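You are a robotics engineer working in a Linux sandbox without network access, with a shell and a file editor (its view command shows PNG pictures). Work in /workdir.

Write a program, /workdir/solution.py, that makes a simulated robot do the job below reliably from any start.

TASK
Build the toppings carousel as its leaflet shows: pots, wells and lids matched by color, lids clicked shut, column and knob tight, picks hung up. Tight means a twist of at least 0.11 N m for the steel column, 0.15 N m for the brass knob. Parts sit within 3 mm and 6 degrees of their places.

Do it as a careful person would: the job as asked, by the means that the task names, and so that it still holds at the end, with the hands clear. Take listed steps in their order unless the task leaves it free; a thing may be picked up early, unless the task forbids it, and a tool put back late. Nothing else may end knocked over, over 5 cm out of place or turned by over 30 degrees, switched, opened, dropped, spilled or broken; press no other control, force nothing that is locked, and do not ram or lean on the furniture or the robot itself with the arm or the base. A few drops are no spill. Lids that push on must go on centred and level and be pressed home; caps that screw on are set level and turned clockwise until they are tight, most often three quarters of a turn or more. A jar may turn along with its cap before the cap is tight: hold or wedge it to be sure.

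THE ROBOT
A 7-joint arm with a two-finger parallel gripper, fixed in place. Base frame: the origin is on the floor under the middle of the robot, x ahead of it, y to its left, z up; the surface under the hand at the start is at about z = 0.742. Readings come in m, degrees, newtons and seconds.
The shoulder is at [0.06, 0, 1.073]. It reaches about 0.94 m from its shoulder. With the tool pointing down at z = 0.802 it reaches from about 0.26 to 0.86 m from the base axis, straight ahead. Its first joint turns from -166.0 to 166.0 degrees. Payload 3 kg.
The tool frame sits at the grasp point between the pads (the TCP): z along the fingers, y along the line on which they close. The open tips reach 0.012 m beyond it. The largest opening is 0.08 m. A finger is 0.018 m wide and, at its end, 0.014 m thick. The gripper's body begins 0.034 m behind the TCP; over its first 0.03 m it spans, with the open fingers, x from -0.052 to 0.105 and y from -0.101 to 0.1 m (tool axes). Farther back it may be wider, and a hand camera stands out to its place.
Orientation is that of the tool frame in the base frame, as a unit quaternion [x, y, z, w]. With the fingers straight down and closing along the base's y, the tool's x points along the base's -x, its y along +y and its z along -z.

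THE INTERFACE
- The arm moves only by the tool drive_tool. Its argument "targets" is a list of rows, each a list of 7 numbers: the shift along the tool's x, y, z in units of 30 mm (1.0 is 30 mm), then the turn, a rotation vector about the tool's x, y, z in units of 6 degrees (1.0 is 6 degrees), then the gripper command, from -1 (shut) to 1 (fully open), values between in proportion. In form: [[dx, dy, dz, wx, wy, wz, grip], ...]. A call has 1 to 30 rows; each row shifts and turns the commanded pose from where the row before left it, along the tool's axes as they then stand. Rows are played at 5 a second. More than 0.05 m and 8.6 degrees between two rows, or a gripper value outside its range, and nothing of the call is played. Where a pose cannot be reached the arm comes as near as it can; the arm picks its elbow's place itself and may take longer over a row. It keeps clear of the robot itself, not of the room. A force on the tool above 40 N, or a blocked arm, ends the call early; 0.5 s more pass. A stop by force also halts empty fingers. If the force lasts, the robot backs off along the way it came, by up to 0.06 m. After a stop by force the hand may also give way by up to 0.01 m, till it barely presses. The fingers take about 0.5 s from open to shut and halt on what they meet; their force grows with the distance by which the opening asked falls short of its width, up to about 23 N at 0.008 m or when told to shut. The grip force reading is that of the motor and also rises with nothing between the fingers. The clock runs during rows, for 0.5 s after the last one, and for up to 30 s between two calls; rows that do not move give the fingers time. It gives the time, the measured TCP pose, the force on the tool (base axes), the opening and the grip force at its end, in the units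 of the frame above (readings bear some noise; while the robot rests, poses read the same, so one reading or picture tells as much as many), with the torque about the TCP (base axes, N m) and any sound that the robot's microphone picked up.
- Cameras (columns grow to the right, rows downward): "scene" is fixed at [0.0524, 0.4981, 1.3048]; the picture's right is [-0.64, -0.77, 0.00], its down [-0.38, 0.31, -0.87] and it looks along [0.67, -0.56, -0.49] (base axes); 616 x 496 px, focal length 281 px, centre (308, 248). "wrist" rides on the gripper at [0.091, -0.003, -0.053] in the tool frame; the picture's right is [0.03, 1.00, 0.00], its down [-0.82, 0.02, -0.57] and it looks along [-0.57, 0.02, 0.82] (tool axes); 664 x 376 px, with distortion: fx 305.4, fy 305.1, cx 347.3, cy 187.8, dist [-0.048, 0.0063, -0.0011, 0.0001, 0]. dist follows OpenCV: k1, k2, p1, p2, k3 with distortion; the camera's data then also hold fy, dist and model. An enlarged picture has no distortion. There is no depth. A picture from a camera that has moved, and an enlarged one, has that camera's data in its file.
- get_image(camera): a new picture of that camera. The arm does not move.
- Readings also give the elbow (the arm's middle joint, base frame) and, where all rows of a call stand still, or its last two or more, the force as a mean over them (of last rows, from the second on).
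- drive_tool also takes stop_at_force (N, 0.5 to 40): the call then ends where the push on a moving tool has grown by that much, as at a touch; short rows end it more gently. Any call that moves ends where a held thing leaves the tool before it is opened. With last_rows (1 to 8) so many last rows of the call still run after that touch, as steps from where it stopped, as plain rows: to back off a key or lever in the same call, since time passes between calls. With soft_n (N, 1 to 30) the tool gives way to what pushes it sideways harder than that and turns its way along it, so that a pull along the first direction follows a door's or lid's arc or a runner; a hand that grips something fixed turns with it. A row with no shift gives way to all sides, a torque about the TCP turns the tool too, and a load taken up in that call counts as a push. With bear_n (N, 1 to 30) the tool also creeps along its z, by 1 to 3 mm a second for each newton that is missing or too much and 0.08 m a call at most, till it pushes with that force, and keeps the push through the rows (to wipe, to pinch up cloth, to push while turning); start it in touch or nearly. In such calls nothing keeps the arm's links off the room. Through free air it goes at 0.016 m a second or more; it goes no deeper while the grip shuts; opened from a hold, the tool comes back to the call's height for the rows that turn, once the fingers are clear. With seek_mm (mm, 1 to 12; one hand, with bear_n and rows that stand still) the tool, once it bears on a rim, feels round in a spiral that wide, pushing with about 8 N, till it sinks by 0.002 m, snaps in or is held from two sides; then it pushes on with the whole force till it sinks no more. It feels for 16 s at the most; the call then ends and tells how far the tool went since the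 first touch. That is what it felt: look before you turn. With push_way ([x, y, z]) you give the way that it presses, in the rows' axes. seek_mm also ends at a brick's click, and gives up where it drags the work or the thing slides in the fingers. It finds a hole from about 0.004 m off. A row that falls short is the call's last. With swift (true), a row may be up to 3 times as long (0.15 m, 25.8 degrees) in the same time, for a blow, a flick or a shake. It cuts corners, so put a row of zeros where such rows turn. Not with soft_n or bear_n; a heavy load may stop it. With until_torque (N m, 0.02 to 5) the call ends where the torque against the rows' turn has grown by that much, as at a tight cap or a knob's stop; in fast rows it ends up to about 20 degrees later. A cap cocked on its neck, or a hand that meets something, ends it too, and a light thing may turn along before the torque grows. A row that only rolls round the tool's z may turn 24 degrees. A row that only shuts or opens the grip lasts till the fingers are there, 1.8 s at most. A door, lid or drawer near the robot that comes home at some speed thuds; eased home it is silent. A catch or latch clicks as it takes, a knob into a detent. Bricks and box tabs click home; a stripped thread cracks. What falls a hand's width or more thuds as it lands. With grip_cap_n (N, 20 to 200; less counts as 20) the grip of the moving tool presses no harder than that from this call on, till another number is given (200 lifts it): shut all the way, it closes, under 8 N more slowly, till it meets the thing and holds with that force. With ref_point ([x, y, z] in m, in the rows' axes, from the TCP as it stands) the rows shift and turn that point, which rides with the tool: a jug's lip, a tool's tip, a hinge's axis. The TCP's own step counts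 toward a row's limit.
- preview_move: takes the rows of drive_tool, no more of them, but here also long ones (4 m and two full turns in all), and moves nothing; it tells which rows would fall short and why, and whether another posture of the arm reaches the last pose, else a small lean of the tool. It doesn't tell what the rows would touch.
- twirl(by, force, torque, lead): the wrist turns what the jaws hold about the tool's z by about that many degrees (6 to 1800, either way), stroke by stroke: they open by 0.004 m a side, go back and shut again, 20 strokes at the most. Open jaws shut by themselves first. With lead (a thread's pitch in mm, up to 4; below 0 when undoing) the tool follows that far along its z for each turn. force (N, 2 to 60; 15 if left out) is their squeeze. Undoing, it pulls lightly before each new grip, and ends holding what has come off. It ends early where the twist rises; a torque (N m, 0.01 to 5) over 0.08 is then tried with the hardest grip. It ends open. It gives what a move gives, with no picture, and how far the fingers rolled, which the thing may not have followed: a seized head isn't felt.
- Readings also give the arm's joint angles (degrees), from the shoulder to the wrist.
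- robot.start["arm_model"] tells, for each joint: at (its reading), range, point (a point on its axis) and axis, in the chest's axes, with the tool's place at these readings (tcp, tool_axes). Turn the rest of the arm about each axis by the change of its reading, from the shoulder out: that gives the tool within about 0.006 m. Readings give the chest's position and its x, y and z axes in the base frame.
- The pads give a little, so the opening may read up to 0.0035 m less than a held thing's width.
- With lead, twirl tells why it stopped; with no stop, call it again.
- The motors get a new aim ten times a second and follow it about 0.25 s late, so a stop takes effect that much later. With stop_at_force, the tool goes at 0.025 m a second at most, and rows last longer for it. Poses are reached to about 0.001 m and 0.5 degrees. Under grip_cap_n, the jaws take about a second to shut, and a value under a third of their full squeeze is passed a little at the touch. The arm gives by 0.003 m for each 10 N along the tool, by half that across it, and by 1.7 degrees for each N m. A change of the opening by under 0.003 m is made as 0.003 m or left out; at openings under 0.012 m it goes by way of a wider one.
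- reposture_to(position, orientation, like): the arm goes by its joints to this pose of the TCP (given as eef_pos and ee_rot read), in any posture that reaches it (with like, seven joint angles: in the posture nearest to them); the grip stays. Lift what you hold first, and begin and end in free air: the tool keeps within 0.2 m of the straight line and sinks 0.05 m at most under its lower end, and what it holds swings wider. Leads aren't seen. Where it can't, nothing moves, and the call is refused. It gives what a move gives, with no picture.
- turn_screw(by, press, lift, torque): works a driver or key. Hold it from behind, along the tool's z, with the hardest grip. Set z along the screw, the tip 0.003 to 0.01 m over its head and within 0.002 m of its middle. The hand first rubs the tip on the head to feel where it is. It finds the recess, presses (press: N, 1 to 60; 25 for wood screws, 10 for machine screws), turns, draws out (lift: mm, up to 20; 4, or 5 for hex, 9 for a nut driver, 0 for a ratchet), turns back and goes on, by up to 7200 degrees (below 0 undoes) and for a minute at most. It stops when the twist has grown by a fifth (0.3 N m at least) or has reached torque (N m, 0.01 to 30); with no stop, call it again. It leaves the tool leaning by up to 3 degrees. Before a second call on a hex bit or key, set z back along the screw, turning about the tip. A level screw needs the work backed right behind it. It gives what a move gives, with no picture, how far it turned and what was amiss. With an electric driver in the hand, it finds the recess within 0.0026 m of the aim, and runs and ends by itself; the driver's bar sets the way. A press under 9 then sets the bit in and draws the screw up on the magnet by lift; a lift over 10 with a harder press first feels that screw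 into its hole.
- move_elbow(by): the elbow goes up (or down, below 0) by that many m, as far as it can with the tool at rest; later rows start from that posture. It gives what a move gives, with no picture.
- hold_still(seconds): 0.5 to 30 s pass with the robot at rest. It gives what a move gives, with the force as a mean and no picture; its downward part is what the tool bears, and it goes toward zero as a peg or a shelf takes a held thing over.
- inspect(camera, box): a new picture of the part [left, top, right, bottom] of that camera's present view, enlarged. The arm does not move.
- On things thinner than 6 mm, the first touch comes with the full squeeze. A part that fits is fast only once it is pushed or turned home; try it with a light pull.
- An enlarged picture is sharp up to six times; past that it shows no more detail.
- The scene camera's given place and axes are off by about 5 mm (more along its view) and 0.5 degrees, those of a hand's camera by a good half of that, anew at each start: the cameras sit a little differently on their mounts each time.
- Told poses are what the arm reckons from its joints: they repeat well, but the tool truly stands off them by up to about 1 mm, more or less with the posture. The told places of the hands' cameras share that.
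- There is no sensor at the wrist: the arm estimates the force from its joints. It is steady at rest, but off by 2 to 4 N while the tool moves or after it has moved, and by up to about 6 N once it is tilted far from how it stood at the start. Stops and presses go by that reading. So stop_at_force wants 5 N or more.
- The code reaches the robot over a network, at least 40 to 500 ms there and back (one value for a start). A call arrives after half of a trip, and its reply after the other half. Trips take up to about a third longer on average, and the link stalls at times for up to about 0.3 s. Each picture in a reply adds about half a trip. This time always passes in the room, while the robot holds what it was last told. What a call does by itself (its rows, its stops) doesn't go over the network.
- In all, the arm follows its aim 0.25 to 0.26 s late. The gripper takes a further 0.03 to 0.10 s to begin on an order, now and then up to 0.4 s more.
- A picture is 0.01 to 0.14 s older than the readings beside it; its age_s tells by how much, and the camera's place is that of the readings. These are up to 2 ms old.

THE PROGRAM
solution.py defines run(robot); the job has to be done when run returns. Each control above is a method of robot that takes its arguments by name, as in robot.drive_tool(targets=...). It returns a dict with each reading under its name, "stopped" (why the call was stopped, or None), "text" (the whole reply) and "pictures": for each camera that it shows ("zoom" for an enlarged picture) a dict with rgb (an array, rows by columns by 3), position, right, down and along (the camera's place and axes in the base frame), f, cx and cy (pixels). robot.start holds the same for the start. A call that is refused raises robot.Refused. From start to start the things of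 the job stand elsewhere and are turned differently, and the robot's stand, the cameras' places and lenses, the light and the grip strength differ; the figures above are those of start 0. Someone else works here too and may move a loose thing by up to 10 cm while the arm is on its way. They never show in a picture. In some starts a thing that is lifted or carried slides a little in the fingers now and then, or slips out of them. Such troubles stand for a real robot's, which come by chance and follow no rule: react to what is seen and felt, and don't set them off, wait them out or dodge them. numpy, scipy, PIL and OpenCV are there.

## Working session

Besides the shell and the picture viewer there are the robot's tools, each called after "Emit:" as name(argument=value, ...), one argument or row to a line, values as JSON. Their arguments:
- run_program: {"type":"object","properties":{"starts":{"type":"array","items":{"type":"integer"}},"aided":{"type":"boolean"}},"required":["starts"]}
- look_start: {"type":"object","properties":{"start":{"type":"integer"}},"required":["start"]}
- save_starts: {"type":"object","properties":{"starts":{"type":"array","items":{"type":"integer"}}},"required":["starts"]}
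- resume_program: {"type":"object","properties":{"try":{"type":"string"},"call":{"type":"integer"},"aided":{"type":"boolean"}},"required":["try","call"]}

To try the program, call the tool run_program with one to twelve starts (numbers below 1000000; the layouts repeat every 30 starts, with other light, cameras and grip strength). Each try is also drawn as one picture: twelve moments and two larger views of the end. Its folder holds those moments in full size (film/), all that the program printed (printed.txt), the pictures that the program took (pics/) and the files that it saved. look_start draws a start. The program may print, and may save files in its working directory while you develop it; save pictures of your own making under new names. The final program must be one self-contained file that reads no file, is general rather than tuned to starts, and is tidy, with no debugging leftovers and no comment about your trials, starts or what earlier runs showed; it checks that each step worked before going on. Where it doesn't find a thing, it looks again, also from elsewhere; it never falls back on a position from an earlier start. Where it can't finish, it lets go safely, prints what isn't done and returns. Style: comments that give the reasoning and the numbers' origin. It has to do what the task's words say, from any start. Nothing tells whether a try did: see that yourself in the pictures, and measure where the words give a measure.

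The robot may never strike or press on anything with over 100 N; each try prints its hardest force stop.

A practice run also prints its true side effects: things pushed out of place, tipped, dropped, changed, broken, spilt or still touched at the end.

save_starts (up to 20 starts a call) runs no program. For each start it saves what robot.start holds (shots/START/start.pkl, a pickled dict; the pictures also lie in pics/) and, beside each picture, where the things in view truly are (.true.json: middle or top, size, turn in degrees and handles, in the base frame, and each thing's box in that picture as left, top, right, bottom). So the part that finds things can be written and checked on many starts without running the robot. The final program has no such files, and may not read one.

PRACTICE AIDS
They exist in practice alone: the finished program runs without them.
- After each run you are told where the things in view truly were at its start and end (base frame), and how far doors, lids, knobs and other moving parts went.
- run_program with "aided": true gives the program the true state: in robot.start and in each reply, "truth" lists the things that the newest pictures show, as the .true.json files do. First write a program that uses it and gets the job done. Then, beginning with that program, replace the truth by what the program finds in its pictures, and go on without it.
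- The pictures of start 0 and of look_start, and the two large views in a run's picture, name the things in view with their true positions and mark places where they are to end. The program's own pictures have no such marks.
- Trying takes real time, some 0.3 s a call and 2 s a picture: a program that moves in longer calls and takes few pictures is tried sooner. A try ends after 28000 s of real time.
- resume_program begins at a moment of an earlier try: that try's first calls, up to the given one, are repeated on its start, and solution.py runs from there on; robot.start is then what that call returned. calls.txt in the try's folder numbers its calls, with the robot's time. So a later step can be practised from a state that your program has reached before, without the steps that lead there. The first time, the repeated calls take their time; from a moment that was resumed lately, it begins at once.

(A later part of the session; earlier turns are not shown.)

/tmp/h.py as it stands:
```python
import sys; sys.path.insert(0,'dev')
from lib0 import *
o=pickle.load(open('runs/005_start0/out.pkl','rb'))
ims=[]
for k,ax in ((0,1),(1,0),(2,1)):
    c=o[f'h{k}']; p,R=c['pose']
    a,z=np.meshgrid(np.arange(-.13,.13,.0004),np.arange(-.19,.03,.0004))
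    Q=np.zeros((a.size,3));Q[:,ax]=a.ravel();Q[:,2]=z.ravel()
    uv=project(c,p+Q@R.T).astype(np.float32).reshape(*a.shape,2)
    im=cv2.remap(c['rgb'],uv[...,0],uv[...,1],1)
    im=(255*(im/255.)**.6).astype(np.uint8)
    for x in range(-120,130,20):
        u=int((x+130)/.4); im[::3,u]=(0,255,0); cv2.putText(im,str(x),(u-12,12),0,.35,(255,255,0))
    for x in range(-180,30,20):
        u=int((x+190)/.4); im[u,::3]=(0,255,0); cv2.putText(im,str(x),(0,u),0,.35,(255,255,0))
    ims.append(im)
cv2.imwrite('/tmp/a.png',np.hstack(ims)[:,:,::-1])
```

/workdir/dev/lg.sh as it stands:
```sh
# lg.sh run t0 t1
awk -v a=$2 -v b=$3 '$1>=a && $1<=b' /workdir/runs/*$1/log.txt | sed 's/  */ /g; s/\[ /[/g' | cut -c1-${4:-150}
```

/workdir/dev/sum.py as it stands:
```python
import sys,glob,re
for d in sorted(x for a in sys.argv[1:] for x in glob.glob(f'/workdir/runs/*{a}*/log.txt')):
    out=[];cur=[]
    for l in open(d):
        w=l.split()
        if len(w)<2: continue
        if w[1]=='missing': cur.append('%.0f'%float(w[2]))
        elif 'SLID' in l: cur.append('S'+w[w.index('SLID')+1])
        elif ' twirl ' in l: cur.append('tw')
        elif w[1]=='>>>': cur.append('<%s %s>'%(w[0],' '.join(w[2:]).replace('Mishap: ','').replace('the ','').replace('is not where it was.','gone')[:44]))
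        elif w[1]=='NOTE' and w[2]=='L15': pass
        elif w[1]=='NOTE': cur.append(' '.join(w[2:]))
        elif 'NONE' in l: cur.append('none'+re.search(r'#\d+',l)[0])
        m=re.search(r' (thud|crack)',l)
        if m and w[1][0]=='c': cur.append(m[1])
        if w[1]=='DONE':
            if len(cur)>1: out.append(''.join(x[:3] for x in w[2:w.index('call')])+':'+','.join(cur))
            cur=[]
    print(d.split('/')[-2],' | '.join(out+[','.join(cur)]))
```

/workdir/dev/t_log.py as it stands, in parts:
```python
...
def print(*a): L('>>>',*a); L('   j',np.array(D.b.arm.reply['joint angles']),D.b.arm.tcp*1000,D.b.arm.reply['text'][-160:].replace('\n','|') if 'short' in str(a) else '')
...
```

Emit:
run_program(
  starts=[112,114,119,122,128,120,123,125,126,127,129,130],
  aided=true,
)

```text
start 112: the program ran to its end; ended at 1521 s after 634 calls; force stops 0; side effects: none; picture: runs/026_start112/film.png
truly, at the start (base frame, m): carousel base middle [0.376, -0.328, 0.775], turned 46.0 degrees; brass ring middle [0.255, -0.626, 0.746], turned -77.0 degrees; bamboo turntable middle [0.66, -0.404, 0.756], turned -64.0 degrees; pick hanger middle [0.351, -0.562, 0.748], turned -117.0 degrees; red topping pot middle [0.516, -0.098, 0.765], turned -60.0 degrees; blue topping pot middle [0.476, -0.214, 0.765], turned 44.0 degrees; green topping pot middle [0.598, -0.26, 0.765], turned -38.0 degrees; yellow topping pot middle [0.497, -0.292, 0.765], turned -48.0 degrees; purple topping pot middle [0.404, -0.16, 0.765], turned 47.0 degrees; fruit pick middle [0.404, -0.66, 0.788], turned -69.0 degrees; fruit pick middle [0.363, -0.676, 0.788], turned -63.0 degrees; fruit pick middle [0.322, -0.691, 0.788], turned -158.0 degrees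; steel column middle [0.552, -0.581, 0.794], turned 43.0 degrees; brass knob middle [0.442, -0.48, 0.752], turned 163.0 degrees; red pot lid middle [0.46, -0.567, 0.746], turned -21.0 degrees; blue pot lid middle [0.24, -0.264, 0.746], turned 83.0 degrees
truly, at the end (base frame, m): bamboo turntable middle [0.377, -0.329, 0.783], turned -77.0 degrees; pick hanger middle [0.351, -0.562, 0.748], turned -117.0 degrees; red topping pot middle [0.32, -0.341, 0.798], turned -95.0 degrees; blue topping pot middle [0.371, -0.387, 0.798], turned 114.0 degrees; green topping pot middle [0.43, -0.352, 0.798], turned -23.0 degrees; yellow topping pot middle [0.415, -0.284, 0.798], turned 71.0 degrees; purple topping pot middle [0.347, -0.277, 0.798], turned 35.0 degrees; fruit pick middle [0.404, -0.66, 0.788], turned -69.0 degrees; fruit pick middle [0.363, -0.676, 0.788], turned -63.0 degrees; fruit pick middle [0.322, -0.691, 0.788], turned -158.0 degrees; steel column middle [0.376, -0.328, 0.854], turned -92.0 degrees; red pot lid middle [0.32, -0.341, 0.822], turned 12.0 degrees; blue pot lid middle [0.371, -0.387, 0.821], turned 78.0 degrees; yellow pot lid middle [0.199, -0.428, 0.746], turned 35.0 degrees; purple pot lid middle [0.281, -0.437, 0.746], turned 74.0 degrees; address label middle [-0.071, -0.795, 0.815], turned -139.0 degrees
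1520 >>> Not done: green lid, yellow lid, purple lid, hanger, knob, first pick, second pic

start 114: the program ran to its end; ended at 269 s after 146 calls; force stops 1, the hardest at 40 N; side effects: carousel post is still touched; picture: runs/026_start114/film.png
truly, at the start (base frame, m): carousel base middle [0.593, 0.196, 0.774], turned -39.0 degrees; brass ring middle [0.363, 0.028, 0.743], turned 125.0 degrees; bamboo turntable middle [0.747, 0.429, 0.754], turned -161.0 degrees; pick hanger middle [0.443, 0.104, 0.745], turned -100.0 degrees; red topping pot middle [0.438, 0.226, 0.763], turned 42.0 degrees; blue topping pot middle [0.501, 0.456, 0.763], turned 113.0 degrees; green topping pot middle [0.581, 0.3, 0.763], turned -154.0 degrees; yellow topping pot middle [0.351, 0.271, 0.763], turned -100.0 degrees; purple topping pot middle [0.484, 0.364, 0.763], turned -162.0 degrees; fruit pick middle [0.79, -0.086, 0.788], turned -16.0 degrees; fruit pick middle [0.778, -0.132, 0.788], turned 154.0 degrees; fruit pick middle [0.766, -0.178, 0.788], turned 67.0 degrees; steel column middle [0.765, 0.047, 0.796], turned 117.0 degrees; brass knob middle [0.739, 0.2, 0.75], turned -38.0 degrees; red pot lid middle [0.527, -0.046, 0.744], turned -166.0 degrees; blue pot lid middle [0.444, -0.112, 0.744], turned -171.0 degrees
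truly, at the end (base frame, m): bamboo turntable middle [0.593, 0.197, 0.784], turned -177.0 degrees; pick hanger middle [0.443, 0.104, 0.745], turned -100.0 degrees; red topping pot middle [0.438, 0.226, 0.763], turned 42.0 degrees; blue topping pot middle [0.501, 0.456, 0.763], turned 113.0 degrees; green topping pot middle [0.581, 0.385, 0.763], turned -148.0 degrees; yellow topping pot middle [0.351, 0.271, 0.763], turned -100.0 degrees; purple topping pot middle [0.484, 0.364, 0.763], turned -162.0 degrees; fruit pick middle [0.79, -0.086, 0.788], turned -16.0 degrees; fruit pick middle [0.778, -0.132, 0.788], turned 154.0 degrees; fruit pick middle [0.766, -0.178, 0.788], turned 67.0 degrees; steel column middle [0.762, 0.047, 0.796], turned 119.0 degrees; brass knob middle [0.767, 0.184, 0.75], turned -67.0 degrees; red pot lid middle [0.527, -0.046, 0.744], turned -166.0 degrees; blue pot lid middle [0.444, -0.112, 0.744], turned -171.0 degrees; green pot lid middle [0.698, 0.026, 0.744], turned 107.0 degrees; yellow pot lid middle [0.672, -0.118, 0.744], turned -150.0 degrees
 269 >>> Traceback (most recent call last):
  File "solution.py", line 1885, in run
    tr

start 119: the program ran to its end; ended at 265 s after 150 calls; force stops 0; side effects: carousel post is still touched; picture: runs/026_start119/film.png
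truly, at the start (base frame, m): carousel base middle [0.517, 0.331, 0.776], turned 88.0 degrees; brass ring middle [0.459, -0.013, 0.746], turned 51.0 degrees; bamboo turntable middle [0.69, 0.607, 0.756], turned -81.0 degrees; pick hanger middle [0.68, 0.192, 0.748], turned -97.0 degrees; red topping pot middle [0.384, 0.38, 0.765], turned -150.0 degrees; blue topping pot middle [0.442, 0.494, 0.765], turned -155.0 degrees; green topping pot middle [0.537, 0.548, 0.765], turned -180.0 degrees; yellow topping pot middle [0.564, 0.489, 0.765], turned -131.0 degrees; purple topping pot middle [0.516, 0.628, 0.765], turned 85.0 degrees; fruit pick middle [0.725, 0.062, 0.789], turned 131.0 degrees; fruit pick middle [0.748, 0.022, 0.789], turned -134.0 degrees; fruit pick middle [0.772, -0.018, 0.789], turned -142.0 degrees; steel column middle [0.757, 0.288, 0.797], turned 130.0 degrees; brass knob middle [0.708, 0.335, 0.752], turned -24.0 degrees; red pot lid middle [0.47, 0.064, 0.746], turned 108.0 degrees; blue pot lid middle [0.439, 0.25, 0.746], turned 28.0 degrees
truly, at the end (base frame, m): bamboo turntable middle [0.518, 0.331, 0.785], turned -114.0 degrees; pick hanger middle [0.68, 0.192, 0.748], turned -97.0 degrees; red topping pot middle [0.384, 0.38, 0.765], turned -150.0 degrees; blue topping pot middle [0.442, 0.494, 0.765], turned -155.0 degrees; green topping pot middle [0.537, 0.548, 0.765], turned -180.0 degrees; yellow topping pot middle [0.564, 0.489, 0.765], turned -131.0 degrees; purple topping pot middle [0.516, 0.628, 0.765], turned 85.0 degrees; fruit pick middle [0.725, 0.062, 0.789], turned 131.0 degrees; fruit pick middle [0.748, 0.022, 0.789], turned -134.0 degrees; fruit pick middle [0.772, -0.018, 0.789], turned -142.0 degrees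; steel column middle [0.757, 0.288, 0.797], turned 131.0 degrees; brass knob middle [0.708, 0.335, 0.752], turned -24.0 degrees; red pot lid middle [0.47, 0.064, 0.746], turned 108.0 degrees; blue pot lid middle [0.442, 0.16, 0.746], turned 6.0 degrees; green pot lid middle [0.617, -0.046, 0.746], turned -172.0 degrees; yellow pot lid middle [0.331, 0.159, 0.746], turned -36.0 degrees
 265 >>> Traceback (most recent call last):
  File "solution.py", line 1885, in run
    tr

start 122: the program ran to its end; ended at 751 s after 325 calls; force stops 0; side effects: carousel red pot on the floor; picture: runs/026_start122/film.png
truly, at the start (base frame, m): carousel base middle [0.597, 0.055, 0.772], turned 77.0 degrees; brass ring middle [0.648, -0.099, 0.741], turned 170.0 degrees; bamboo turntable middle [0.78, 0.284, 0.752], turned -82.0 degrees; pick hanger middle [0.405, -0.036, 0.743], turned 2.0 degrees; red topping pot middle [0.477, 0.44, 0.761], turned 75.0 degrees; blue topping pot middle [0.535, 0.326, 0.761], turned 74.0 degrees; green topping pot middle [0.638, 0.256, 0.761], turned -88.0 degrees; yellow topping pot middle [0.629, 0.359, 0.761], turned 90.0 degrees; purple topping pot middle [0.574, 0.206, 0.761], turned 74.0 degrees; fruit pick middle [0.771, -0.127, 0.785], turned 80.0 degrees; fruit pick middle [0.753, -0.171, 0.785], turned -56.0 degrees; fruit pick middle [0.735, -0.214, 0.785], turned 119.0 degrees; steel column middle [0.827, 0.1, 0.793], turned 71.0 degrees; brass knob middle [0.747, 0.119, 0.747], turned -153.0 degrees; red pot lid middle [0.602, -0.155, 0.742], turned 132.0 degrees; blue pot lid middle [0.733, 0.016, 0.742], turned 63.0 degrees
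truly, at the end (base frame, m): bamboo turntable middle [0.597, 0.055, 0.781], turned -97.0 degrees; pick hanger middle [0.404, -0.041, 0.743], turned 8.0 degrees; blue topping pot middle [0.535, 0.326, 0.761], turned 74.0 degrees; green topping pot middle [0.638, 0.256, 0.761], turned -88.0 degrees; yellow topping pot middle [0.629, 0.359, 0.761], turned 90.0 degrees; purple topping pot middle [0.574, 0.206, 0.761], turned 74.0 degrees; fruit pick middle [0.771, -0.127, 0.785], turned 80.0 degrees; fruit pick middle [0.753, -0.171, 0.785], turned -56.0 degrees; fruit pick middle [0.735, -0.214, 0.785], turned 119.0 degrees; steel column middle [0.597, 0.055, 0.856], turned -100.0 degrees; brass knob middle [0.747, 0.119, 0.747], turned -153.0 degrees; red pot lid middle [0.602, -0.155, 0.742], turned 132.0 degrees; blue pot lid middle [0.733, 0.016, 0.742], turned 63.0 degrees; green pot lid middle [0.55, -0.109, 0.742], turned -173.0 degrees; yellow pot lid middle [0.404, 0.018, 0.742], turned -161.0 degrees; purple pot lid middle [0.355, -0.118, 0.742], turned 36.0 degrees
 750 >>> Not done: red pot, blue pot, green pot, yellow pot, purple pot, red lid, blue lid

start 128: the program ran to its end; ended at 222 s after 116 calls; force stops 0; side effects: carousel post is still touched; picture: runs/026_start128/film.png
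truly, at the start (base frame, m): carousel base middle [0.338, 0.403, 0.772], turned -128.0 degrees; brass ring middle [0.7, 0.401, 0.744], turned 38.0 degrees; bamboo turntable middle [0.262, 0.817, 0.754], turned -131.0 degrees; pick hanger middle [0.635, 0.313, 0.746], turned 66.0 degrees; red topping pot middle [0.276, 0.608, 0.762], turned 51.0 degrees; blue topping pot middle [0.146, 0.627, 0.762], turned 43.0 degrees; green topping pot middle [0.053, 0.474, 0.762], turned -143.0 degrees; yellow topping pot middle [0.087, 0.704, 0.762], turned -159.0 degrees; purple topping pot middle [0.264, 0.541, 0.762], turned 151.0 degrees; fruit pick middle [0.582, 0.549, 0.785], turned 0.0 degrees; fruit pick middle [0.61, 0.516, 0.785], turned 19.0 degrees; fruit pick middle [0.638, 0.483, 0.785], turned -93.0 degrees; steel column middle [0.523, 0.626, 0.791], turned 175.0 degrees; brass knob middle [0.379, 0.58, 0.75], turned 91.0 degrees; red pot lid middle [0.508, 0.324, 0.745], turned -79.0 degrees; blue pot lid middle [0.333, 0.271, 0.745], turned 20.0 degrees
truly, at the end (base frame, m): bamboo turntable middle [0.338, 0.402, 0.78], turned -114.0 degrees; pick hanger middle [0.635, 0.313, 0.746], turned 66.0 degrees; red topping pot middle [0.276, 0.608, 0.762], turned 51.0 degrees; blue topping pot middle [0.146, 0.627, 0.762], turned 43.0 degrees; green topping pot middle [0.053, 0.474, 0.762], turned -143.0 degrees; yellow topping pot middle [0.087, 0.704, 0.762], turned -159.0 degrees; purple topping pot middle [0.264, 0.541, 0.762], turned 151.0 degrees; fruit pick middle [0.582, 0.549, 0.785], turned 0.0 degrees; steel column middle [0.523, 0.626, 0.791], turned 175.0 degrees; brass knob middle [0.379, 0.58, 0.75], turned 91.0 degrees; blue pot lid middle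 [0.333, 0.271, 0.745], turned 20.0 degrees; green pot lid middle [0.535, 0.417, 0.745], turned -19.0 degrees; yellow pot lid middle [0.58, 0.251, 0.745], turned 99.0 degrees; pick block middle [0.61, 0.516, 0.765], turned -50.0 degrees; carousel leaflet middle [0.614, 0.821, 0.871], turned -39.0 degrees
 222 >>> Traceback (most recent call last):
  File "solution.py", line 1885, in run
    tr

start 120: the program ran to its end; ended at 1046 s after 512 calls; force stops 0; side effects: none; picture: runs/026_start120/film.png
truly, at the start (base frame, m): carousel base middle [0.535, 0.091, 0.775], turned -80.0 degrees; brass ring middle [0.693, -0.206, 0.747], turned 169.0 degrees; bamboo turntable middle [0.786, 0.208, 0.757], turned -78.0 degrees; pick hanger middle [0.503, -0.038, 0.749], turned 35.0 degrees; red topping pot middle [0.409, 0.214, 0.765], turned -74.0 degrees; blue topping pot middle [0.638, 0.37, 0.765], turned 112.0 degrees; green topping pot middle [0.561, 0.254, 0.765], turned -139.0 degrees; yellow topping pot middle [0.393, 0.277, 0.765], turned -166.0 degrees; purple topping pot middle [0.651, 0.219, 0.765], turned 62.0 degrees; fruit pick middle [0.811, -0.105, 0.788], turned 75.0 degrees; fruit pick middle [0.805, -0.147, 0.788], turned -136.0 degrees; fruit pick middle [0.799, -0.189, 0.788], turned 127.0 degrees; steel column middle [0.782, 0.054, 0.794], turned 98.0 degrees; brass knob middle [0.685, 0.126, 0.753], turned 54.0 degrees; red pot lid middle [0.668, -0.088, 0.748], turned 44.0 degrees; blue pot lid middle [0.589, -0.173, 0.748], turned 33.0 degrees
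truly, at the end (base frame, m): bamboo turntable middle [0.534, 0.089, 0.783], turned -88.0 degrees; pick hanger middle [0.503, -0.038, 0.749], turned 35.0 degrees; red topping pot middle [0.493, 0.085, 0.803], turned -91.0 degrees; blue topping pot middle [0.518, 0.035, 0.797], turned 151.0 degrees; green topping pot middle [0.581, 0.057, 0.797], turned -46.0 degrees; yellow topping pot middle [0.58, 0.125, 0.797], turned -91.0 degrees; purple topping pot middle [0.514, 0.144, 0.797], turned -157.0 degrees; fruit pick middle [0.811, -0.105, 0.788], turned 75.0 degrees; fruit pick middle [0.805, -0.147, 0.788], turned -136.0 degrees; fruit pick middle [0.799, -0.189, 0.788], turned 127.0 degrees; steel column middle [0.534, 0.089, 0.852], turned -114.0 degrees; brass knob middle [0.685, 0.126, 0.753], turned 54.0 degrees; red pot lid middle [0.405, 0.225, 0.748], turned -155.0 degrees; blue pot lid middle [0.589, -0.173, 0.748], turned 33.0 degrees; green pot lid middle [0.762, -0.285, 0.748], turned 107.0 degrees; yellow pot lid middle [0.487, -0.265, 0.748], turned 176.0 degrees
1045 >>> Not done: red lid, blue lid, green lid, yellow lid, purple lid, hanger, knob, fir

start 123: the program ran to its end; ended at 801 s after 349 calls; force stops 0; side effects: none; picture: runs/026_start123/film.png
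truly, at the start (base frame, m): carousel base middle [0.574, 0.023, 0.769], turned -19.0 degrees; brass ring middle [0.667, -0.282, 0.739], turned -153.0 degrees; bamboo turntable middle [0.797, 0.379, 0.75], turned -105.0 degrees; pick hanger middle [0.448, 0.077, 0.741], turned -170.0 degrees; red topping pot middle [0.745, 0.207, 0.759], turned 26.0 degrees; blue topping pot middle [0.54, 0.123, 0.759], turned 77.0 degrees; green topping pot middle [0.533, 0.367, 0.759], turned -162.0 degrees; yellow topping pot middle [0.567, 0.289, 0.759], turned 175.0 degrees; purple topping pot middle [0.621, 0.171, 0.759], turned 65.0 degrees; fruit pick middle [0.799, -0.232, 0.783], turned 170.0 degrees; fruit pick middle [0.796, -0.279, 0.783], turned -10.0 degrees; fruit pick middle [0.793, -0.325, 0.783], turned 99.0 degrees; steel column middle [0.702, -0.013, 0.79], turned 91.0 degrees; brass knob middle [0.679, 0.047, 0.745], turned 170.0 degrees; red pot lid middle [0.448, -0.198, 0.74], turned -104.0 degrees; blue pot lid middle [0.559, -0.346, 0.74], turned 81.0 degrees
truly, at the end (base frame, m): bamboo turntable middle [0.574, 0.022, 0.778], turned -120.0 degrees; pick hanger middle [0.411, 0.214, 0.741], turned 179.0 degrees; red topping pot middle [0.745, 0.207, 0.759], turned 26.0 degrees; blue topping pot middle [0.506, 0.195, 0.759], turned 87.0 degrees; green topping pot middle [0.533, 0.367, 0.759], turned -162.0 degrees; yellow topping pot middle [0.567, 0.289, 0.759], turned 175.0 degrees; purple topping pot middle [0.621, 0.171, 0.759], turned 65.0 degrees; fruit pick middle [0.799, -0.232, 0.783], turned 170.0 degrees; fruit pick middle [0.796, -0.279, 0.783], turned -10.0 degrees; fruit pick middle [0.793, -0.325, 0.783], turned 99.0 degrees;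 steel column middle [0.599, 0.025, 0.854], turned 116.0 degrees; brass knob middle [0.745, 0.068, 0.745], turned 129.0 degrees; red pot lid middle [0.448, -0.198, 0.74], turned -104.0 degrees; blue pot lid middle [0.559, -0.346, 0.74], turned 81.0 degrees; green pot lid middle [0.585, -0.181, 0.74], turned -124.0 degrees; yellow pot lid middle [0.511, -0.145, 0.74], turned 47.0 degrees
 801 >>> Not done: column, red pot, blue pot, green pot, yellow pot, purple pot, red lid,

start 125: the program ran to its end; ended at 1499 s after 743 calls; force stops 0; side effects: none; picture: runs/026_start125/film.png
truly, at the start (base frame, m): carousel base middle [0.718, 0.123, 0.768], turned -75.0 degrees; brass ring middle [0.499, 0.155, 0.738], turned -106.0 degrees; bamboo turntable middle [0.831, 0.318, 0.749], turned -69.0 degrees; pick hanger middle [0.833, -0.255, 0.74], turned -74.0 degrees; red topping pot middle [0.593, 0.4, 0.758], turned -121.0 degrees; blue topping pot middle [0.504, 0.434, 0.758], turned 53.0 degrees; green topping pot middle [0.702, 0.521, 0.758], turned -147.0 degrees; yellow topping pot middle [0.589, 0.202, 0.758], turned 103.0 degrees; purple topping pot middle [0.601, 0.315, 0.758], turned -82.0 degrees; fruit pick middle [0.865, -0.006, 0.782], turned -30.0 degrees; fruit pick middle [0.844, -0.048, 0.782], turned -134.0 degrees; fruit pick middle [0.823, -0.089, 0.782], turned -4.0 degrees; steel column middle [0.771, -0.025, 0.789], turned 90.0 degrees; brass knob middle [0.825, 0.132, 0.744], turned 121.0 degrees; red pot lid middle [0.44, -0.022, 0.739], turned -90.0 degrees; blue pot lid middle [0.522, 0.066, 0.739], turned -10.0 degrees
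truly, at the end (base frame, m): bamboo turntable middle [0.718, 0.122, 0.777], turned -69.0 degrees; pick hanger middle [0.833, -0.255, 0.74], turned -74.0 degrees; red topping pot middle [0.659, 0.101, 0.793], turned 171.0 degrees; blue topping pot middle [0.72, 0.061, 0.793], turned 73.0 degrees; green topping pot middle [0.778, 0.107, 0.793], turned -60.0 degrees; yellow topping pot middle [0.751, 0.176, 0.793], turned -103.0 degrees; purple topping pot middle [0.678, 0.171, 0.793], turned -116.0 degrees; fruit pick middle [0.865, -0.006, 0.782], turned -30.0 degrees; fruit pick middle [0.844, -0.048, 0.782], turned -134.0 degrees; fruit pick middle [0.823, -0.089, 0.782], turned -4.0 degrees; steel column middle [0.718, 0.123, 0.852], turned -22.0 degrees; brass knob middle [0.68, 0.295, 0.744], turned 148.0 degrees; red pot lid middle [0.659, 0.101, 0.817], turned -145.0 degrees; blue pot lid middle [0.72, 0.061, 0.817], turned 42.0 degrees; green pot lid middle [0.778, 0.107, 0.817], turned -28.0 degrees; yellow pot lid middle [0.686, -0.211, 0.739], turned -175.0 degrees
1498 >>> Not done: yellow lid, purple lid, hanger, knob, first pick, second pick, third pi

start 126: the program ran to its end; ended at 1348 s after 782 calls; force stops 0; side effects: carousel yellow lid was dropped, not set down; picture: runs/026_start126/film.png
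truly, at the start (base frame, m): carousel base middle [0.65, 0.203, 0.775], turned 118.0 degrees; brass ring middle [0.441, -0.042, 0.745], turned 178.0 degrees; bamboo turntable middle [0.762, 0.41, 0.756], turned -82.0 degrees; pick hanger middle [0.716, -0.13, 0.747], turned -27.0 degrees; red topping pot middle [0.612, 0.488, 0.765], turned 131.0 degrees; blue topping pot middle [0.554, 0.367, 0.765], turned 106.0 degrees; green topping pot middle [0.416, 0.349, 0.765], turned 8.0 degrees; yellow topping pot middle [0.563, 0.543, 0.765], turned -176.0 degrees; purple topping pot middle [0.468, 0.292, 0.765], turned 72.0 degrees; fruit pick middle [0.783, -0.034, 0.789], turned -5.0 degrees; fruit pick middle [0.797, -0.078, 0.789], turned 155.0 degrees; fruit pick middle [0.812, -0.121, 0.789], turned -153.0 degrees; steel column middle [0.792, 0.15, 0.796], turned 99.0 degrees; brass knob middle [0.812, 0.233, 0.752], turned 101.0 degrees; red pot lid middle [0.457, 0.107, 0.746], turned 115.0 degrees; blue pot lid middle [0.487, 0.024, 0.746], turned 49.0 degrees
truly, at the end (base frame, m): carousel base middle [0.652, 0.202, 0.775], turned 115.0 degrees; bamboo turntable middle [0.651, 0.201, 0.784], turned -109.0 degrees; pick hanger middle [0.652, 0.202, 0.897], turned 28.0 degrees; red topping pot middle [0.595, 0.221, 0.8], turned 44.0 degrees; blue topping pot middle [0.614, 0.153, 0.8], turned 91.0 degrees; green topping pot middle [0.686, 0.151, 0.8], turned -32.0 degrees; yellow topping pot middle [0.71, 0.219, 0.8], turned -132.0 degrees; purple topping pot middle [0.652, 0.263, 0.8], turned -157.0 degrees; fruit pick middle [0.783, -0.034, 0.789], turned -5.0 degrees; fruit pick middle [0.797, -0.078, 0.789], turned 155.0 degrees; fruit pick middle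 [0.812, -0.121, 0.789], turned -153.0 degrees; steel column middle [0.652, 0.202, 0.858], turned 123.0 degrees; brass knob middle [0.743, 0.1, 0.752], turned 156.0 degrees; red pot lid middle [0.595, 0.221, 0.824], turned 127.0 degrees; blue pot lid middle [0.614, 0.153, 0.824], turned 131.0 degrees; green pot lid middle [0.686, 0.151, 0.824], turned -49.0 degrees
1347 >>> Not done: knob, first pick, second pick, third pick.

start 127: the program ran to its end; ended at 1731 s after 1247 calls; force stops 0; side effects: carousel blue pot was dropped, not set down; picture: runs/026_start127/film.png
truly, at the start (base frame, m): carousel base middle [0.568, 0.118, 0.773], turned 6.0 degrees; brass ring middle [0.336, -0.003, 0.745], turned 87.0 degrees; bamboo turntable middle [0.696, 0.43, 0.755], turned -53.0 degrees; pick hanger middle [0.413, 0.086, 0.747], turned 175.0 degrees; red topping pot middle [0.465, 0.472, 0.763], turned 144.0 degrees; blue topping pot middle [0.518, 0.443, 0.763], turned 153.0 degrees; green topping pot middle [0.344, 0.312, 0.763], turned -150.0 degrees; yellow topping pot middle [0.562, 0.288, 0.763], turned -72.0 degrees; purple topping pot middle [0.428, 0.286, 0.763], turned -99.0 degrees; fruit pick middle [0.729, 0.002, 0.786], turned -145.0 degrees; fruit pick middle [0.743, -0.039, 0.786], turned -13.0 degrees; fruit pick middle [0.757, -0.08, 0.786], turned -137.0 degrees; steel column middle [0.713, 0.093, 0.793], turned 123.0 degrees; brass knob middle [0.711, 0.252, 0.751], turned 134.0 degrees; red pot lid middle [0.632, -0.078, 0.745], turned 64.0 degrees; blue pot lid middle [0.762, -0.177, 0.745], turned 112.0 degrees
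truly, at the end (base frame, m): carousel base middle [0.57, 0.121, 0.773], turned 2.0 degrees; bamboo turntable middle [0.571, 0.12, 0.782], turned -98.0 degrees; pick hanger middle [0.413, 0.086, 0.747], turned 175.0 degrees; red topping pot middle [0.513, 0.13, 0.796], turned 101.0 degrees; blue topping pot middle [0.546, 0.07, 0.796], turned 81.0 degrees; green topping pot middle [0.612, 0.081, 0.796], turned 5.0 degrees; yellow topping pot middle [0.621, 0.148, 0.796], turned 102.0 degrees; purple topping pot middle [0.561, 0.178, 0.796], turned 169.0 degrees; fruit pick middle [0.729, 0.002, 0.786], turned -145.0 degrees; fruit pick middle [0.743, -0.039, 0.786], turned -13.0 degrees; fruit pick middle [0.757, -0.08, 0.786], turned -137.0 degrees; steel column middle [0.57, 0.121, 0.852], turned 115.0 degrees; brass knob middle [0.711, 0.252, 0.751], turned 134.0 degrees; red pot lid middle [0.407, 0.214, 0.745], turned -86.0 degrees; blue pot lid middle [0.762, -0.177, 0.745], turned 112.0 degrees; green pot lid middle [0.496, -0.006, 0.745], turned -91.0 degrees
1731 >>> Not done: red lid, blue lid, green lid, yellow lid, purple lid, hanger, knob, fir

start 129: the program ran to its end; ended at 1627 s after 879 calls; force stops 0; side effects: none; picture: runs/026_start129/film.png
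truly, at the start (base frame, m): carousel base middle [0.543, 0.082, 0.771], turned -79.0 degrees; brass ring middle [0.736, -0.033, 0.744], turned 35.0 degrees; bamboo turntable middle [0.816, 0.274, 0.753], turned -19.0 degrees; pick hanger middle [0.565, -0.021, 0.746], turned -110.0 degrees; red topping pot middle [0.704, 0.345, 0.762], turned 55.0 degrees; blue topping pot middle [0.505, 0.231, 0.762], turned 96.0 degrees; green topping pot middle [0.555, 0.302, 0.762], turned -29.0 degrees; yellow topping pot middle [0.616, 0.437, 0.762], turned -180.0 degrees; purple topping pot middle [0.628, 0.253, 0.762], turned 160.0 degrees; fruit pick middle [0.818, -0.154, 0.784], turned 175.0 degrees; fruit pick middle [0.819, -0.196, 0.784], turned 73.0 degrees; fruit pick middle [0.82, -0.238, 0.784], turned -23.0 degrees; steel column middle [0.856, 0.119, 0.79], turned 67.0 degrees; brass knob middle [0.653, 0.076, 0.75], turned -87.0 degrees; red pot lid middle [0.645, -0.361, 0.744], turned 19.0 degrees; blue pot lid middle [0.588, -0.125, 0.744], turned -72.0 degrees
truly, at the end (base frame, m): bamboo turntable middle [0.542, 0.081, 0.779], turned -19.0 degrees; pick hanger middle [0.541, 0.082, 0.882], turned -131.0 degrees; red topping pot middle [0.523, 0.029, 0.793], turned 63.0 degrees; blue topping pot middle [0.586, 0.047, 0.793], turned -105.0 degrees; green topping pot middle [0.587, 0.114, 0.793], turned 36.0 degrees; yellow topping pot middle [0.524, 0.134, 0.793], turned -143.0 degrees; purple topping pot middle [0.486, 0.081, 0.793], turned 150.0 degrees; fruit pick middle [0.537, 0.062, 0.873], turned -146.0 degrees; fruit pick middle [0.526, 0.095, 0.873], turned 118.0 degrees; fruit pick middle [0.561, 0.088, 0.873], turned 109.0 degrees;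 steel column middle [0.541, 0.081, 0.847], turned -127.0 degrees; brass knob middle [0.541, 0.081, 0.9], turned -19.0 degrees; red pot lid middle [0.523, 0.029, 0.815], turned 69.0 degrees; blue pot lid middle [0.586, 0.047, 0.815], turned 50.0 degrees; green pot lid middle [0.587, 0.114, 0.815], turned -9.0 degrees; yellow pot lid middle [0.524, 0.134, 0.815], turned -105.0 degrees
1626 >>> The carousel is built.

start 130: the program ran to its end; ended at 1773 s after 950 calls; force stops 0; side effects: none; picture: runs/026_start130/film.png
truly, at the start (base frame, m): carousel base middle [0.549, 0.121, 0.779], turned 80.0 degrees; brass ring middle [0.609, -0.072, 0.751], turned 127.0 degrees; bamboo turntable middle [0.747, 0.279, 0.761], turned -78.0 degrees; pick hanger middle [0.672, -0.243, 0.753], turned 85.0 degrees; red topping pot middle [0.421, 0.313, 0.77], turned -150.0 degrees; blue topping pot middle [0.457, 0.14, 0.77], turned -67.0 degrees; green topping pot middle [0.401, 0.25, 0.77], turned 69.0 degrees; yellow topping pot middle [0.604, 0.319, 0.77], turned -155.0 degrees; purple topping pot middle [0.583, 0.251, 0.77], turned 81.0 degrees; fruit pick middle [0.781, -0.106, 0.792], turned 0.0 degrees; fruit pick middle [0.788, -0.149, 0.792], turned -153.0 degrees; fruit pick middle [0.795, -0.192, 0.792], turned -170.0 degrees; steel column middle [0.661, 0.108, 0.799], turned 85.0 degrees; brass knob middle [0.741, 0.144, 0.757], turned 172.0 degrees; red pot lid middle [0.379, -0.266, 0.752], turned 103.0 degrees; blue pot lid middle [0.499, -0.249, 0.752], turned 169.0 degrees
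truly, at the end (base frame, m): bamboo turntable middle [0.547, 0.119, 0.788], turned -113.0 degrees; pick hanger middle [0.547, 0.121, 0.893], turned 142.0 degrees; red topping pot middle [0.494, 0.142, 0.802], turned -173.0 degrees; blue topping pot middle [0.51, 0.076, 0.802], turned -19.0 degrees; green topping pot middle [0.577, 0.07, 0.802], turned 164.0 degrees; yellow topping pot middle [0.604, 0.134, 0.802], turned -5.0 degrees; purple topping pot middle [0.552, 0.178, 0.802], turned -167.0 degrees; fruit pick middle [0.526, 0.123, 0.884], turned -20.0 degrees; fruit pick middle [0.56, 0.137, 0.884], turned -137.0 degrees; fruit pick middle [0.556, 0.1, 0.884], turned -55.0 degrees; steel column middle [0.548, 0.12, 0.857], turned -119.0 degrees; brass knob middle [0.548, 0.12, 0.912], turned -111.0 degrees; red pot lid middle [0.494, 0.142, 0.825], turned 168.0 degrees; blue pot lid middle [0.51, 0.076, 0.825], turned 151.0 degrees; green pot lid middle [0.577, 0.07, 0.825], turned -94.0 degrees; yellow pot lid middle [0.604, 0.134, 0.825], turned 46.0 degrees
1772 >>> The carousel is built.
```

```bash
cd /workdir; python3 dev/sum.py 026_ | sed 's/T-\?0\.[0-9]*,\?//g; s/none#[0-9]*,none/none/g' | cut -c1-700; tail -n 16 runs/026_start128/log.txt
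```

```text
026_start112 rin:DROP293,<139 it slipped out of fingers.>,10 | col:5,caught,tw,tw, | purpot:DROP60,<734 it slipped out of fingers.> | DROP140,<907 it slipped out of fingers.>,DROP60,<980 it slipped out of fingers.>,none#117,<1090 green lid is not to be seen.>,none#131,<1196 green lid is not to be seen.>,none#145,<1301 green lid is not to be seen.>,none#159,<1406 green lid is not to be seen.>,none#173,<1513 green lid is not to be seen.>,<1513 Stopped: green lid failed 7 times.>,<1520 Not done: green lid, yellow lid, purple lid,>
026_start114 rin:L12,11 | tur:put-pot0,put-knob0,L12,-0 | DROP227,<269 Traceback (most recent call last):>
026_start119 rin:44,11 | tur:put-lid0,L30,16,S10.9,-0 | DROP241,<265 Traceback (most recent call last):>
026_start120 col:6,caught,tw,tw, | grepot:DROP50,thud,<519 it slipped out of fingers.>,none#55,-2,STALE red pot [17. -1. 5.] | purpot:0,STALE red pot [16. -4. 5.] | none#90,<735 red pot gone>,put-lid0,none#98,<781 red pot gone>,put-lid0,none#106,<828 red pot gone>,put-lid0,none#114,<875 red pot gone>,put-lid0,none#122,<921 red pot gone>,put-lid0,none#130,<976 red pot gone>,put-lid0,none#138,<1019 red pot gone>,<1019 Stopped: red lid failed 7 times.>,put-lid0,<1045 Not done: red lid, blue lid, green lid, yell>
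026_start122 col:L12,put-column0,5,caught,tw,tw, | DROP144,thud,<406 it slipped out of fingers.>,thud,<480 red pot is not to be seen.>,<557 red pot is not to be seen.>,<634 red pot is not to be seen.>,<712 no way to red pot.>,<727 no way to red pot.>,<738 no way to red pot.>,<738 Stopped: red pot failed 7 times.>,<750 Not done: red pot, blue pot, green pot, yell>
026_start123 rin:35,S3.3,11 | tur:put-pot0,put-lid0,put-hanger0,put-knob0,L12,S6.7,12,S6.3,1 | DROP1,<300 it slipped out of fingers.>,none#44,none#53,<421 column gone>,<518 column is not to be seen.>,none#70,<578 column gone>,none#77,<634 column gone>,<728 column is not to be seen.>,none#94,<788 column gone>,<788 Stopped: column failed 7 times.>,<801 Not done: column, red pot, blue pot, green p>
026_start125 rin:DROP57,<129 it slipped out of fingers.>,none#8,10 | tur:put-knob0,L22,S1.5,S0.9,S1.0,-1 | col:4,caught,tw,tw, | redpot:S1.4,S1.2,-0 | yelpot:DROP104,<668 it slipped out of fingers.>,L4,put-pot12,-0 | DROP87,thud,<1030 it slipped out of fingers.>,none#144,L-48,put-lid98,none#153,<1128 yellow lid gone>,L-48,put-lid98,none#164,<1201 yellow lid gone>,L-48,put-lid98,none#175,<1274 yellow lid gone>,L-48,put-lid98,none#186,<1343 yellow lid gone>,L-48,put-lid98,none#197,<1415 yellow lid gone>,L-48,put-lid98,none#208,<1483 yellow lid gone>,<1483 Stopped: yellow lid failed 7 times.>,<1498 Not done: yellow lid, purple lid, hanger, kn>
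026_start126 tur:put-knob0,L12,0 | col:5,caught,tw,tw, | purpot:DROP112,<581 it slipped out of fingers.>,<631 fingers met something.>,<653 fingers met something.>,<676 fingers met something.>,L-48,put-pot98,S6.5,L-48,put-pot0,-0 | yellid:DROP62,<977 it slipped out of fingers.> | han:DROP286,<1084 it slipped out of fingers.>,0 | DROP137,<1177 it slipped out of fingers.>,<1221 fingers met something.>,<1244 fingers met something.>,<1267 fingers met something.>,<1290 fingers met something.>,<1313 fingers met something.>,<1335 fingers met something.>,<1335 Stopped: knob failed 7 times.>,<1347 Not done: knob, first pick, second pick, thi>
026_start127 rin:L12,10 | col:11,11,S4.8,11,5,caught,tw,tw, | blupot:none#41,<453 blue pot gone>,DROP250,<504 it slipped out of fingers.>,DROP58,thud,<559 it slipped out of fingers.> | grepot:S1.3,1 | DROP126,thud,<757 it slipped out of fingers.>,7,7,S2.5,9,8,8,8,8,8,8,8,7,7,7,8,7,<926 red lid does not go in.>,put-lid0,7,7,7,6,7,6,7,7,7,7,6,7,6,6,6,<1087 red lid does not go in.>,put-lid0,7,7,7,6,7,7,7,6,6,6,6,6,6,6,6,<1235 red lid does not go in.>,put-lid0,7,7,7,6,7,6,6,6,6,6,6,6,6,6,6,<1392 red lid does not go in.>,put-lid0,7,6,6,6,6,6,6,6,6,6,6,6,6,6,6,<1550 red lid does not go in.>,put-lid0,6,7,7,7,7,6,6,6,7,6,6,6,6,6,6,<1707 red lid does not go in.>,<1707 Stopped: red lid failed 7 times.
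026_start128 tur:L22,-0 | DROP289,<222 Traceback (most recent call last):>
026_start129 tur:put-hanger0,L12,0 | col:L12,put-column0,DROP106,<256 it slipped out of fingers.>,5,caught,tw,tw, | grepot:none#64,<557 green pot gone>,-0 | yelpot:DROP177,thud,<647 it slipped out of fingers.>,-0 | redlid:-2,S2.1 | han:DROP0,<1067 it slipped out of fingers.> | kno:L12,put-knob0,DROP174,<1126 it slipped out of fingers.>,8,caught,tw,tw,tw, | thipic:<1511 it slipped out of fingers.>,0 | none#228,<1626 The carousel is built.>
026_start130 rin:DROP1,<122 it slipped out of fingers.>,none#8,L32,46,46,46,46,46,46,46,46,45,45,13 | tur:put-pot0,0 | col:6,caught,tw,tw, | grepot:S12.1,-0 | purpot:S1.1,S1.2,-0 | blulid:DROP147,<906 it slipped out of fingers.>,0 | grelid:DROP131,thud,<1013 it slipped out of fingers.>,-0 | han:thud,DROP185,<1255 it slipped out of fingers.>,-0 | kno:7,caught,tw,tw,tw, | <1772 The carousel is built.>
    stage()
    ~~~~~^^
  File "solution.py", line 1770, in build
    self.mount(name)
    ~~~~~~~~~~^^^^^^
  File "solution.py", line 1838, in g
    r=f(s,*a,**k); after(s,r,*a,**k); return r
  File "solution.py", line 1722, in mount
    self.insert(name)
    ~~~~~~~~~~~^^^^^^
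  File "solution.py", line 1629, in insert
    yaw, short = self.line_up(name)
    ^^^^^^^^^^
TypeError: cannot unpack non-iterable NoneType object

 222    j [ 45.1  61.5  14.7  58.  -14.6  62.1  -6.2] [523.3 627.2 837.2] oints allow a turn about the tool's z of: [140.0, -210.0]|chest position: [-0.0, -0.0001, 1.073]|chest axes: [[1.0, 0.0, 0.0], [0.0, 1.0, 0.0], [0.0, 0.0, 1.0]]
```

```bash
cd /workdir && bash dev/lg.sh 026_start126 1177 1222 170; bash dev/lg.sh 026_start126 600 632 170; echo; bash dev/lg.sh 026_start127 757 830 170 | head -12; echo;  bash dev/lg.sh 026_start125 1040 1160 170; echo; grep SURVEY runs/026_start123/log.txt runs/026_start112/log.txt | cut -c25-160 | head -20
```

```text
1177 >>> Mishap: it slipped out of the fingers.
1177 j [12.1 42.5 -4.5 92.9 4.2 44.6 -144.9] [744. 99.4 828.6] 
1187 sight turntable #175 sup 0.85 moved [-0.1 0.2] d250 err[0.9 1. 0.3] tilt 0/0.0 yaw -109.0
1187 sight turntable #176 sup 0.85 moved [0. 0.] d250 err[0.9 1. 0.3] tilt 0/0.0 yaw -109.0
1208 SURVEY knob [743.6 99.6 751.7] tilt 0 true ([0.743, 0.1, 0.752], 0) #177 #178 #179 #180
1208 grasp 3.8 [104.3 0. ]
1208 grasp 3.8 [104.3 0. ]
1214 sight knob #181 sup 0.94 moved [-0.1 -0.3] d152 err[-0.7 -0.4 -0.3] tilt 0/0.0 yaw 156.0
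1219 sight knob #182 sup 0.98 moved [0.3 -0.1] d123 err[-0.9 -0.6 -0.3] tilt 0/0.0 yaw 156.0
1221 >>> Mishap: the fingers met something.
1221 j [17.8 51.5 -10.9 89.5 12.9 39.9 -103.3] [746.3 99.3 759.5] 
 613 SURVEY purple pot [484.8 347.2 765.1] tilt 180 true ([0.485, 0.348, 0.765], 180) #76 #77 #78 #79
 613 grasp 5.8 [135.3 -48. ]
 613 grasp 5.8 [135.3 -48. ]
 620 sight purple pot #80 sup 0.96 moved [-0.1 -0.4] d189 err[-0.6 1. 0.1] tilt 180/180.0 yaw 31.0
 625 sight purple pot #81 sup 0.80 moved [-0.1 0.1] d149 err[-0.4 1. 0.1] tilt 180/180.0 yaw 31.0
 629 c331 8 [484.8 347.5 761.7] w59.0 F [-1.7 0.8 -0.4] touch 
 630 c332 8 [483.7 348.4 759.1] w59.0 F [-1.6 0.3 1.3] touch 
 631 c333 8 [484. 347.9 758.6] w59.0 F [-1.6 0.1 -0.5] touch 
 631 >>> Mishap: the fingers met something.
 631 j [48.3 39.3 2.4 115.4 -66.3 55.9 -30.5] [484. 347.9 758.6] 

 757 >>> Mishap: it slipped out of the fingers.
 757 j [6.2 12. -5.1 139.7 13.9 13.7 -22.7] [597.6 -1. 887.8] 
 764 sight turntable #96 sup 0.80 moved [-0.1 -0.3] d253 err[0.3 1.2 0.4] tilt 0/0.0 yaw -91.0
 764 sight turntable #97 sup 0.79 moved [-0. 0.] d254 err[0.3 1.3 0.4] tilt 0/0.0 yaw -91.0
 785 SURVEY red lid [556.5 -5.2 746.4] tilt 0 true ([0.557, -0.005, 0.745], 180) #98 #99 #100 #101
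 785 grasp 7.8 [47.4 15. ]
 785 grasp 7.8 [47.4 15. ]
 791 sight red lid #102 sup 0.75 moved [0.7 -0.1] d138 err[-0.1 -0.4 1.4] tilt 180/0.0 yaw -113.0
 796 sight red lid #103 sup 0.62 moved [0.3 -0. ] d115 err[0.1 -0.6 1.4] tilt 180/0.0 yaw -113.0
 799 NOTE L15
 801 take red lid #104 sup 0.69 [2.6 -0. 15.1] ax -14.9 sc 0.995
 801 way 6.0 (60, 0.5)

1041 sight turntable #139 sup 0.83 moved [-0.2 -0.1] d253 err[-0.5 1.4 0.8] tilt 0/0.0 yaw -69.0
1041 sight turntable #140 sup 0.82 moved [0. -0.] d253 err[-0.5 1.4 0.8] tilt 0/0.0 yaw -69.0
1045 sight turntable #141 sup 0.82 moved [0.2 -0.1] d272 err[-0.2 1.3 0.8] tilt 0/0.0 yaw -69.0
1045 sight yellow lid #142 NONE sup 0.31 moved [0. 0.] d260 
1051 sight turntable #143 sup 0.84 moved [-0.3 -0.1] d278 err[1.2 0.5 0.8] tilt 0/0.0 yaw -69.0
1051 sight yellow lid #144 NONE sup 0.35 moved [0. 0.] d259 
1075 SURVEY yellow lid [737. -34.1 739.3] tilt 180 true None #145 #146 #147 #148
1075 grasp 5.1 [225.1 -48. ]
1075 grasp 5.1 [225.1 -48. ]
1090 sight yellow lid #149 sup 0.96 moved [-0.2 0.2] d166 
1096 sight yellow lid #150 sup 0.98 moved [-0. -0.2] d126 
1100 NOTE L-48
1102 take yellow lid #151 sup 0.96 [5.2 -0. 10.2] ax -132.4 sc 1.006
1102 NOTE put-lid98
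1115 load yellow lid #152 sup 0.76 [5.2 -0. 10.2] ax -132.4 
1119 c572 6 [663.9 -246.2 768.3] w45.6 F [-3.5 2.7 0.3] touch 
1124 grasp 12.7 [36.6 -48. ]
1124 grasp 12.7 [36.6 -48. ]
1128 sight yellow lid #153 NONE sup 0.07 moved [0. 0.] d182 
1128 >>> Mishap: the yellow lid is not where it was.
1128 j [6.5 61.8 -29. 66.5 -10.3 87.6 -48.7] [670.9 -240.9 838. ] 
1138 sight turntable #154 sup 0.85 moved [-0.1 0.5] d252 err[-0.6 1.6 0.8] tilt 0/0.0 yaw -69.0
1138 sight turntable #155 sup 0.81 moved [0. -0.] d252 err[-0.5 1.6 0.8] tilt 0/0.0 yaw -69.0

t: 336 SURVEY column not found true ([0.599, 0.025, 0.854], 26) #45 #46 #47 #48
t: 403 SURVEY column [629.2 486.2 790.7] tilt 0 true ([0.599, 0.025, 0.854], 26) #49 #50 #51 #52
t: 454 SURVEY column not found true ([0.599, 0.025, 0.854], 26) #56 #57 #58 #59
t: 518 SURVEY column not found true ([0.599, 0.025, 0.854], 26) #60 #61 #62 #63
t: 556 SURVEY column [629.2 486.  790.7] tilt 0 true ([0.599, 0.025, 0.854], 26) #66 #67 #68 #69
t: 613 SURVEY column [629.3 486.  790.7] tilt 0 true ([0.599, 0.025, 0.854], 26) #73 #74 #75 #76
t: 669 SURVEY column not found true ([0.599, 0.025, 0.854], 26) #80 #81 #82 #83
t: 728 SURVEY column not found true ([0.599, 0.025, 0.854], 26) #84 #85 #86 #87
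t: 765 SURVEY column [629.3 486.  790.7] tilt 0 true ([0.599, 0.025, 0.854], 26) #90 #91 #92 #93
t: 173 SURVEY ring [ 273.1 -602.7  746.8] tilt 0 true ([0.273, -0.603, 0.746], 0) #5 #6 #7 #8
t: 953 SURVEY green lid [ 377.8 -465.9  747.3] tilt 0 true None #105 #106 #107 #108
t:1030 SURVEY green lid not found true None #118 #119 #120 #121
t:1090 SURVEY green lid not found true None #122 #123 #124 #125
t:1137 SURVEY green lid not found true None #132 #133 #134 #135
t:1196 SURVEY green lid not found true None #136 #137 #138 #139
t:1242 SURVEY green lid not found true None #146 #147 #148 #149
t:1301 SURVEY green lid not found true None #150 #151 #152 #153
t:1347 SURVEY green lid not found true None #160 #161 #162 #163
t:1406 SURVEY green lid not found true None #164 #165 #166 #167
t:1453 SURVEY green lid not found true None #174 #175 #176 #177
```

```bash
cd /workdir && cat dev/sh.py; python3 dev/sh.py 026_start112 114-114 026_start112 116-116 026_start123 41-41 026_start123 43-43 026_start120 89-90 026_start127 102-102 026_start127 98-98 026_start125 152-152
```

```text
import sys,pickle,glob
exec(open('/workdir/dev/h.py').read())
ims=[];nm=[]
for a in sys.argv[1:]:
    if '_' in a: V={v['n']:v for v in pickle.load(open(glob.glob(f'/workdir/runs/*{a}/views.pkl')[-1],'rb'))}; r=a; continue
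    for n in (range(int(a.split('-')[0]),int(a.split('-')[-1])+1)):
        ims.append(cv2.imdecode(V[n]['over'],1)[...,::-1]); nm.append(f"{r[-4:]} {n} {V[n]['tag']}")
sheet(ims,4 if len(ims)>6 else 3,(400,227) if len(ims)>6 else (480,272),nm)
```

View /tmp/a.png

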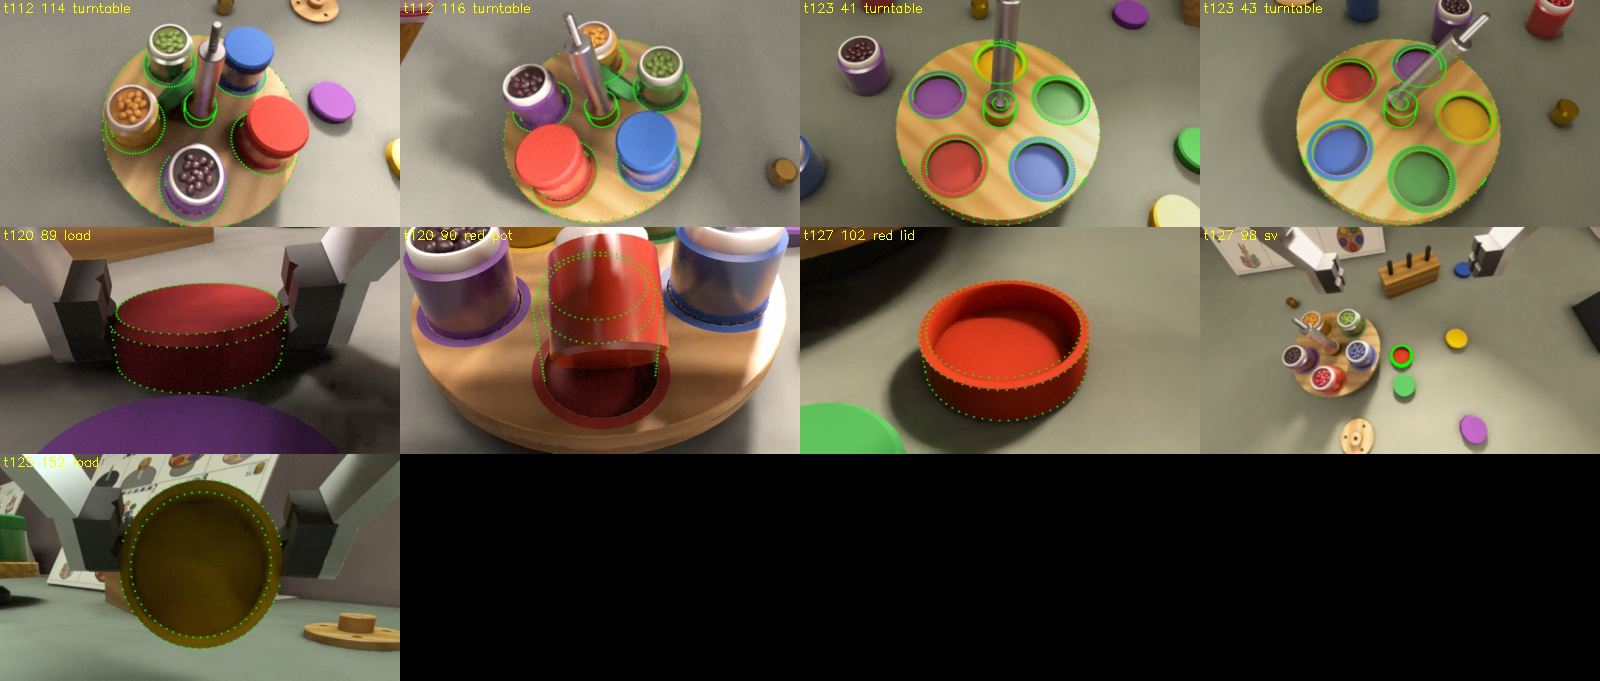

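```bash
cd /workdir && awk '$2>1212 && $2<1226' runs/026_start126/calls.txt; grep -n 'Rows\|rows' /dev/null; cat > solution.py <<'E'
def run(robot):
    print(robot.start["text"][:900])
    robot.get_image(camera="scene")
E
```

```text
706 1214.2 s drive_tool
707 1214.3 s inspect
708 1216.7 s drive_tool
709 1217.5 s drive_tool
710 1218.3 s drive_tool
711 1219.2 s drive_tool
712 1219.3 s inspect
713 1221.3 s drive_tool
714 1222.5 s drive_tool
715 1225.5 s drive_tool
```

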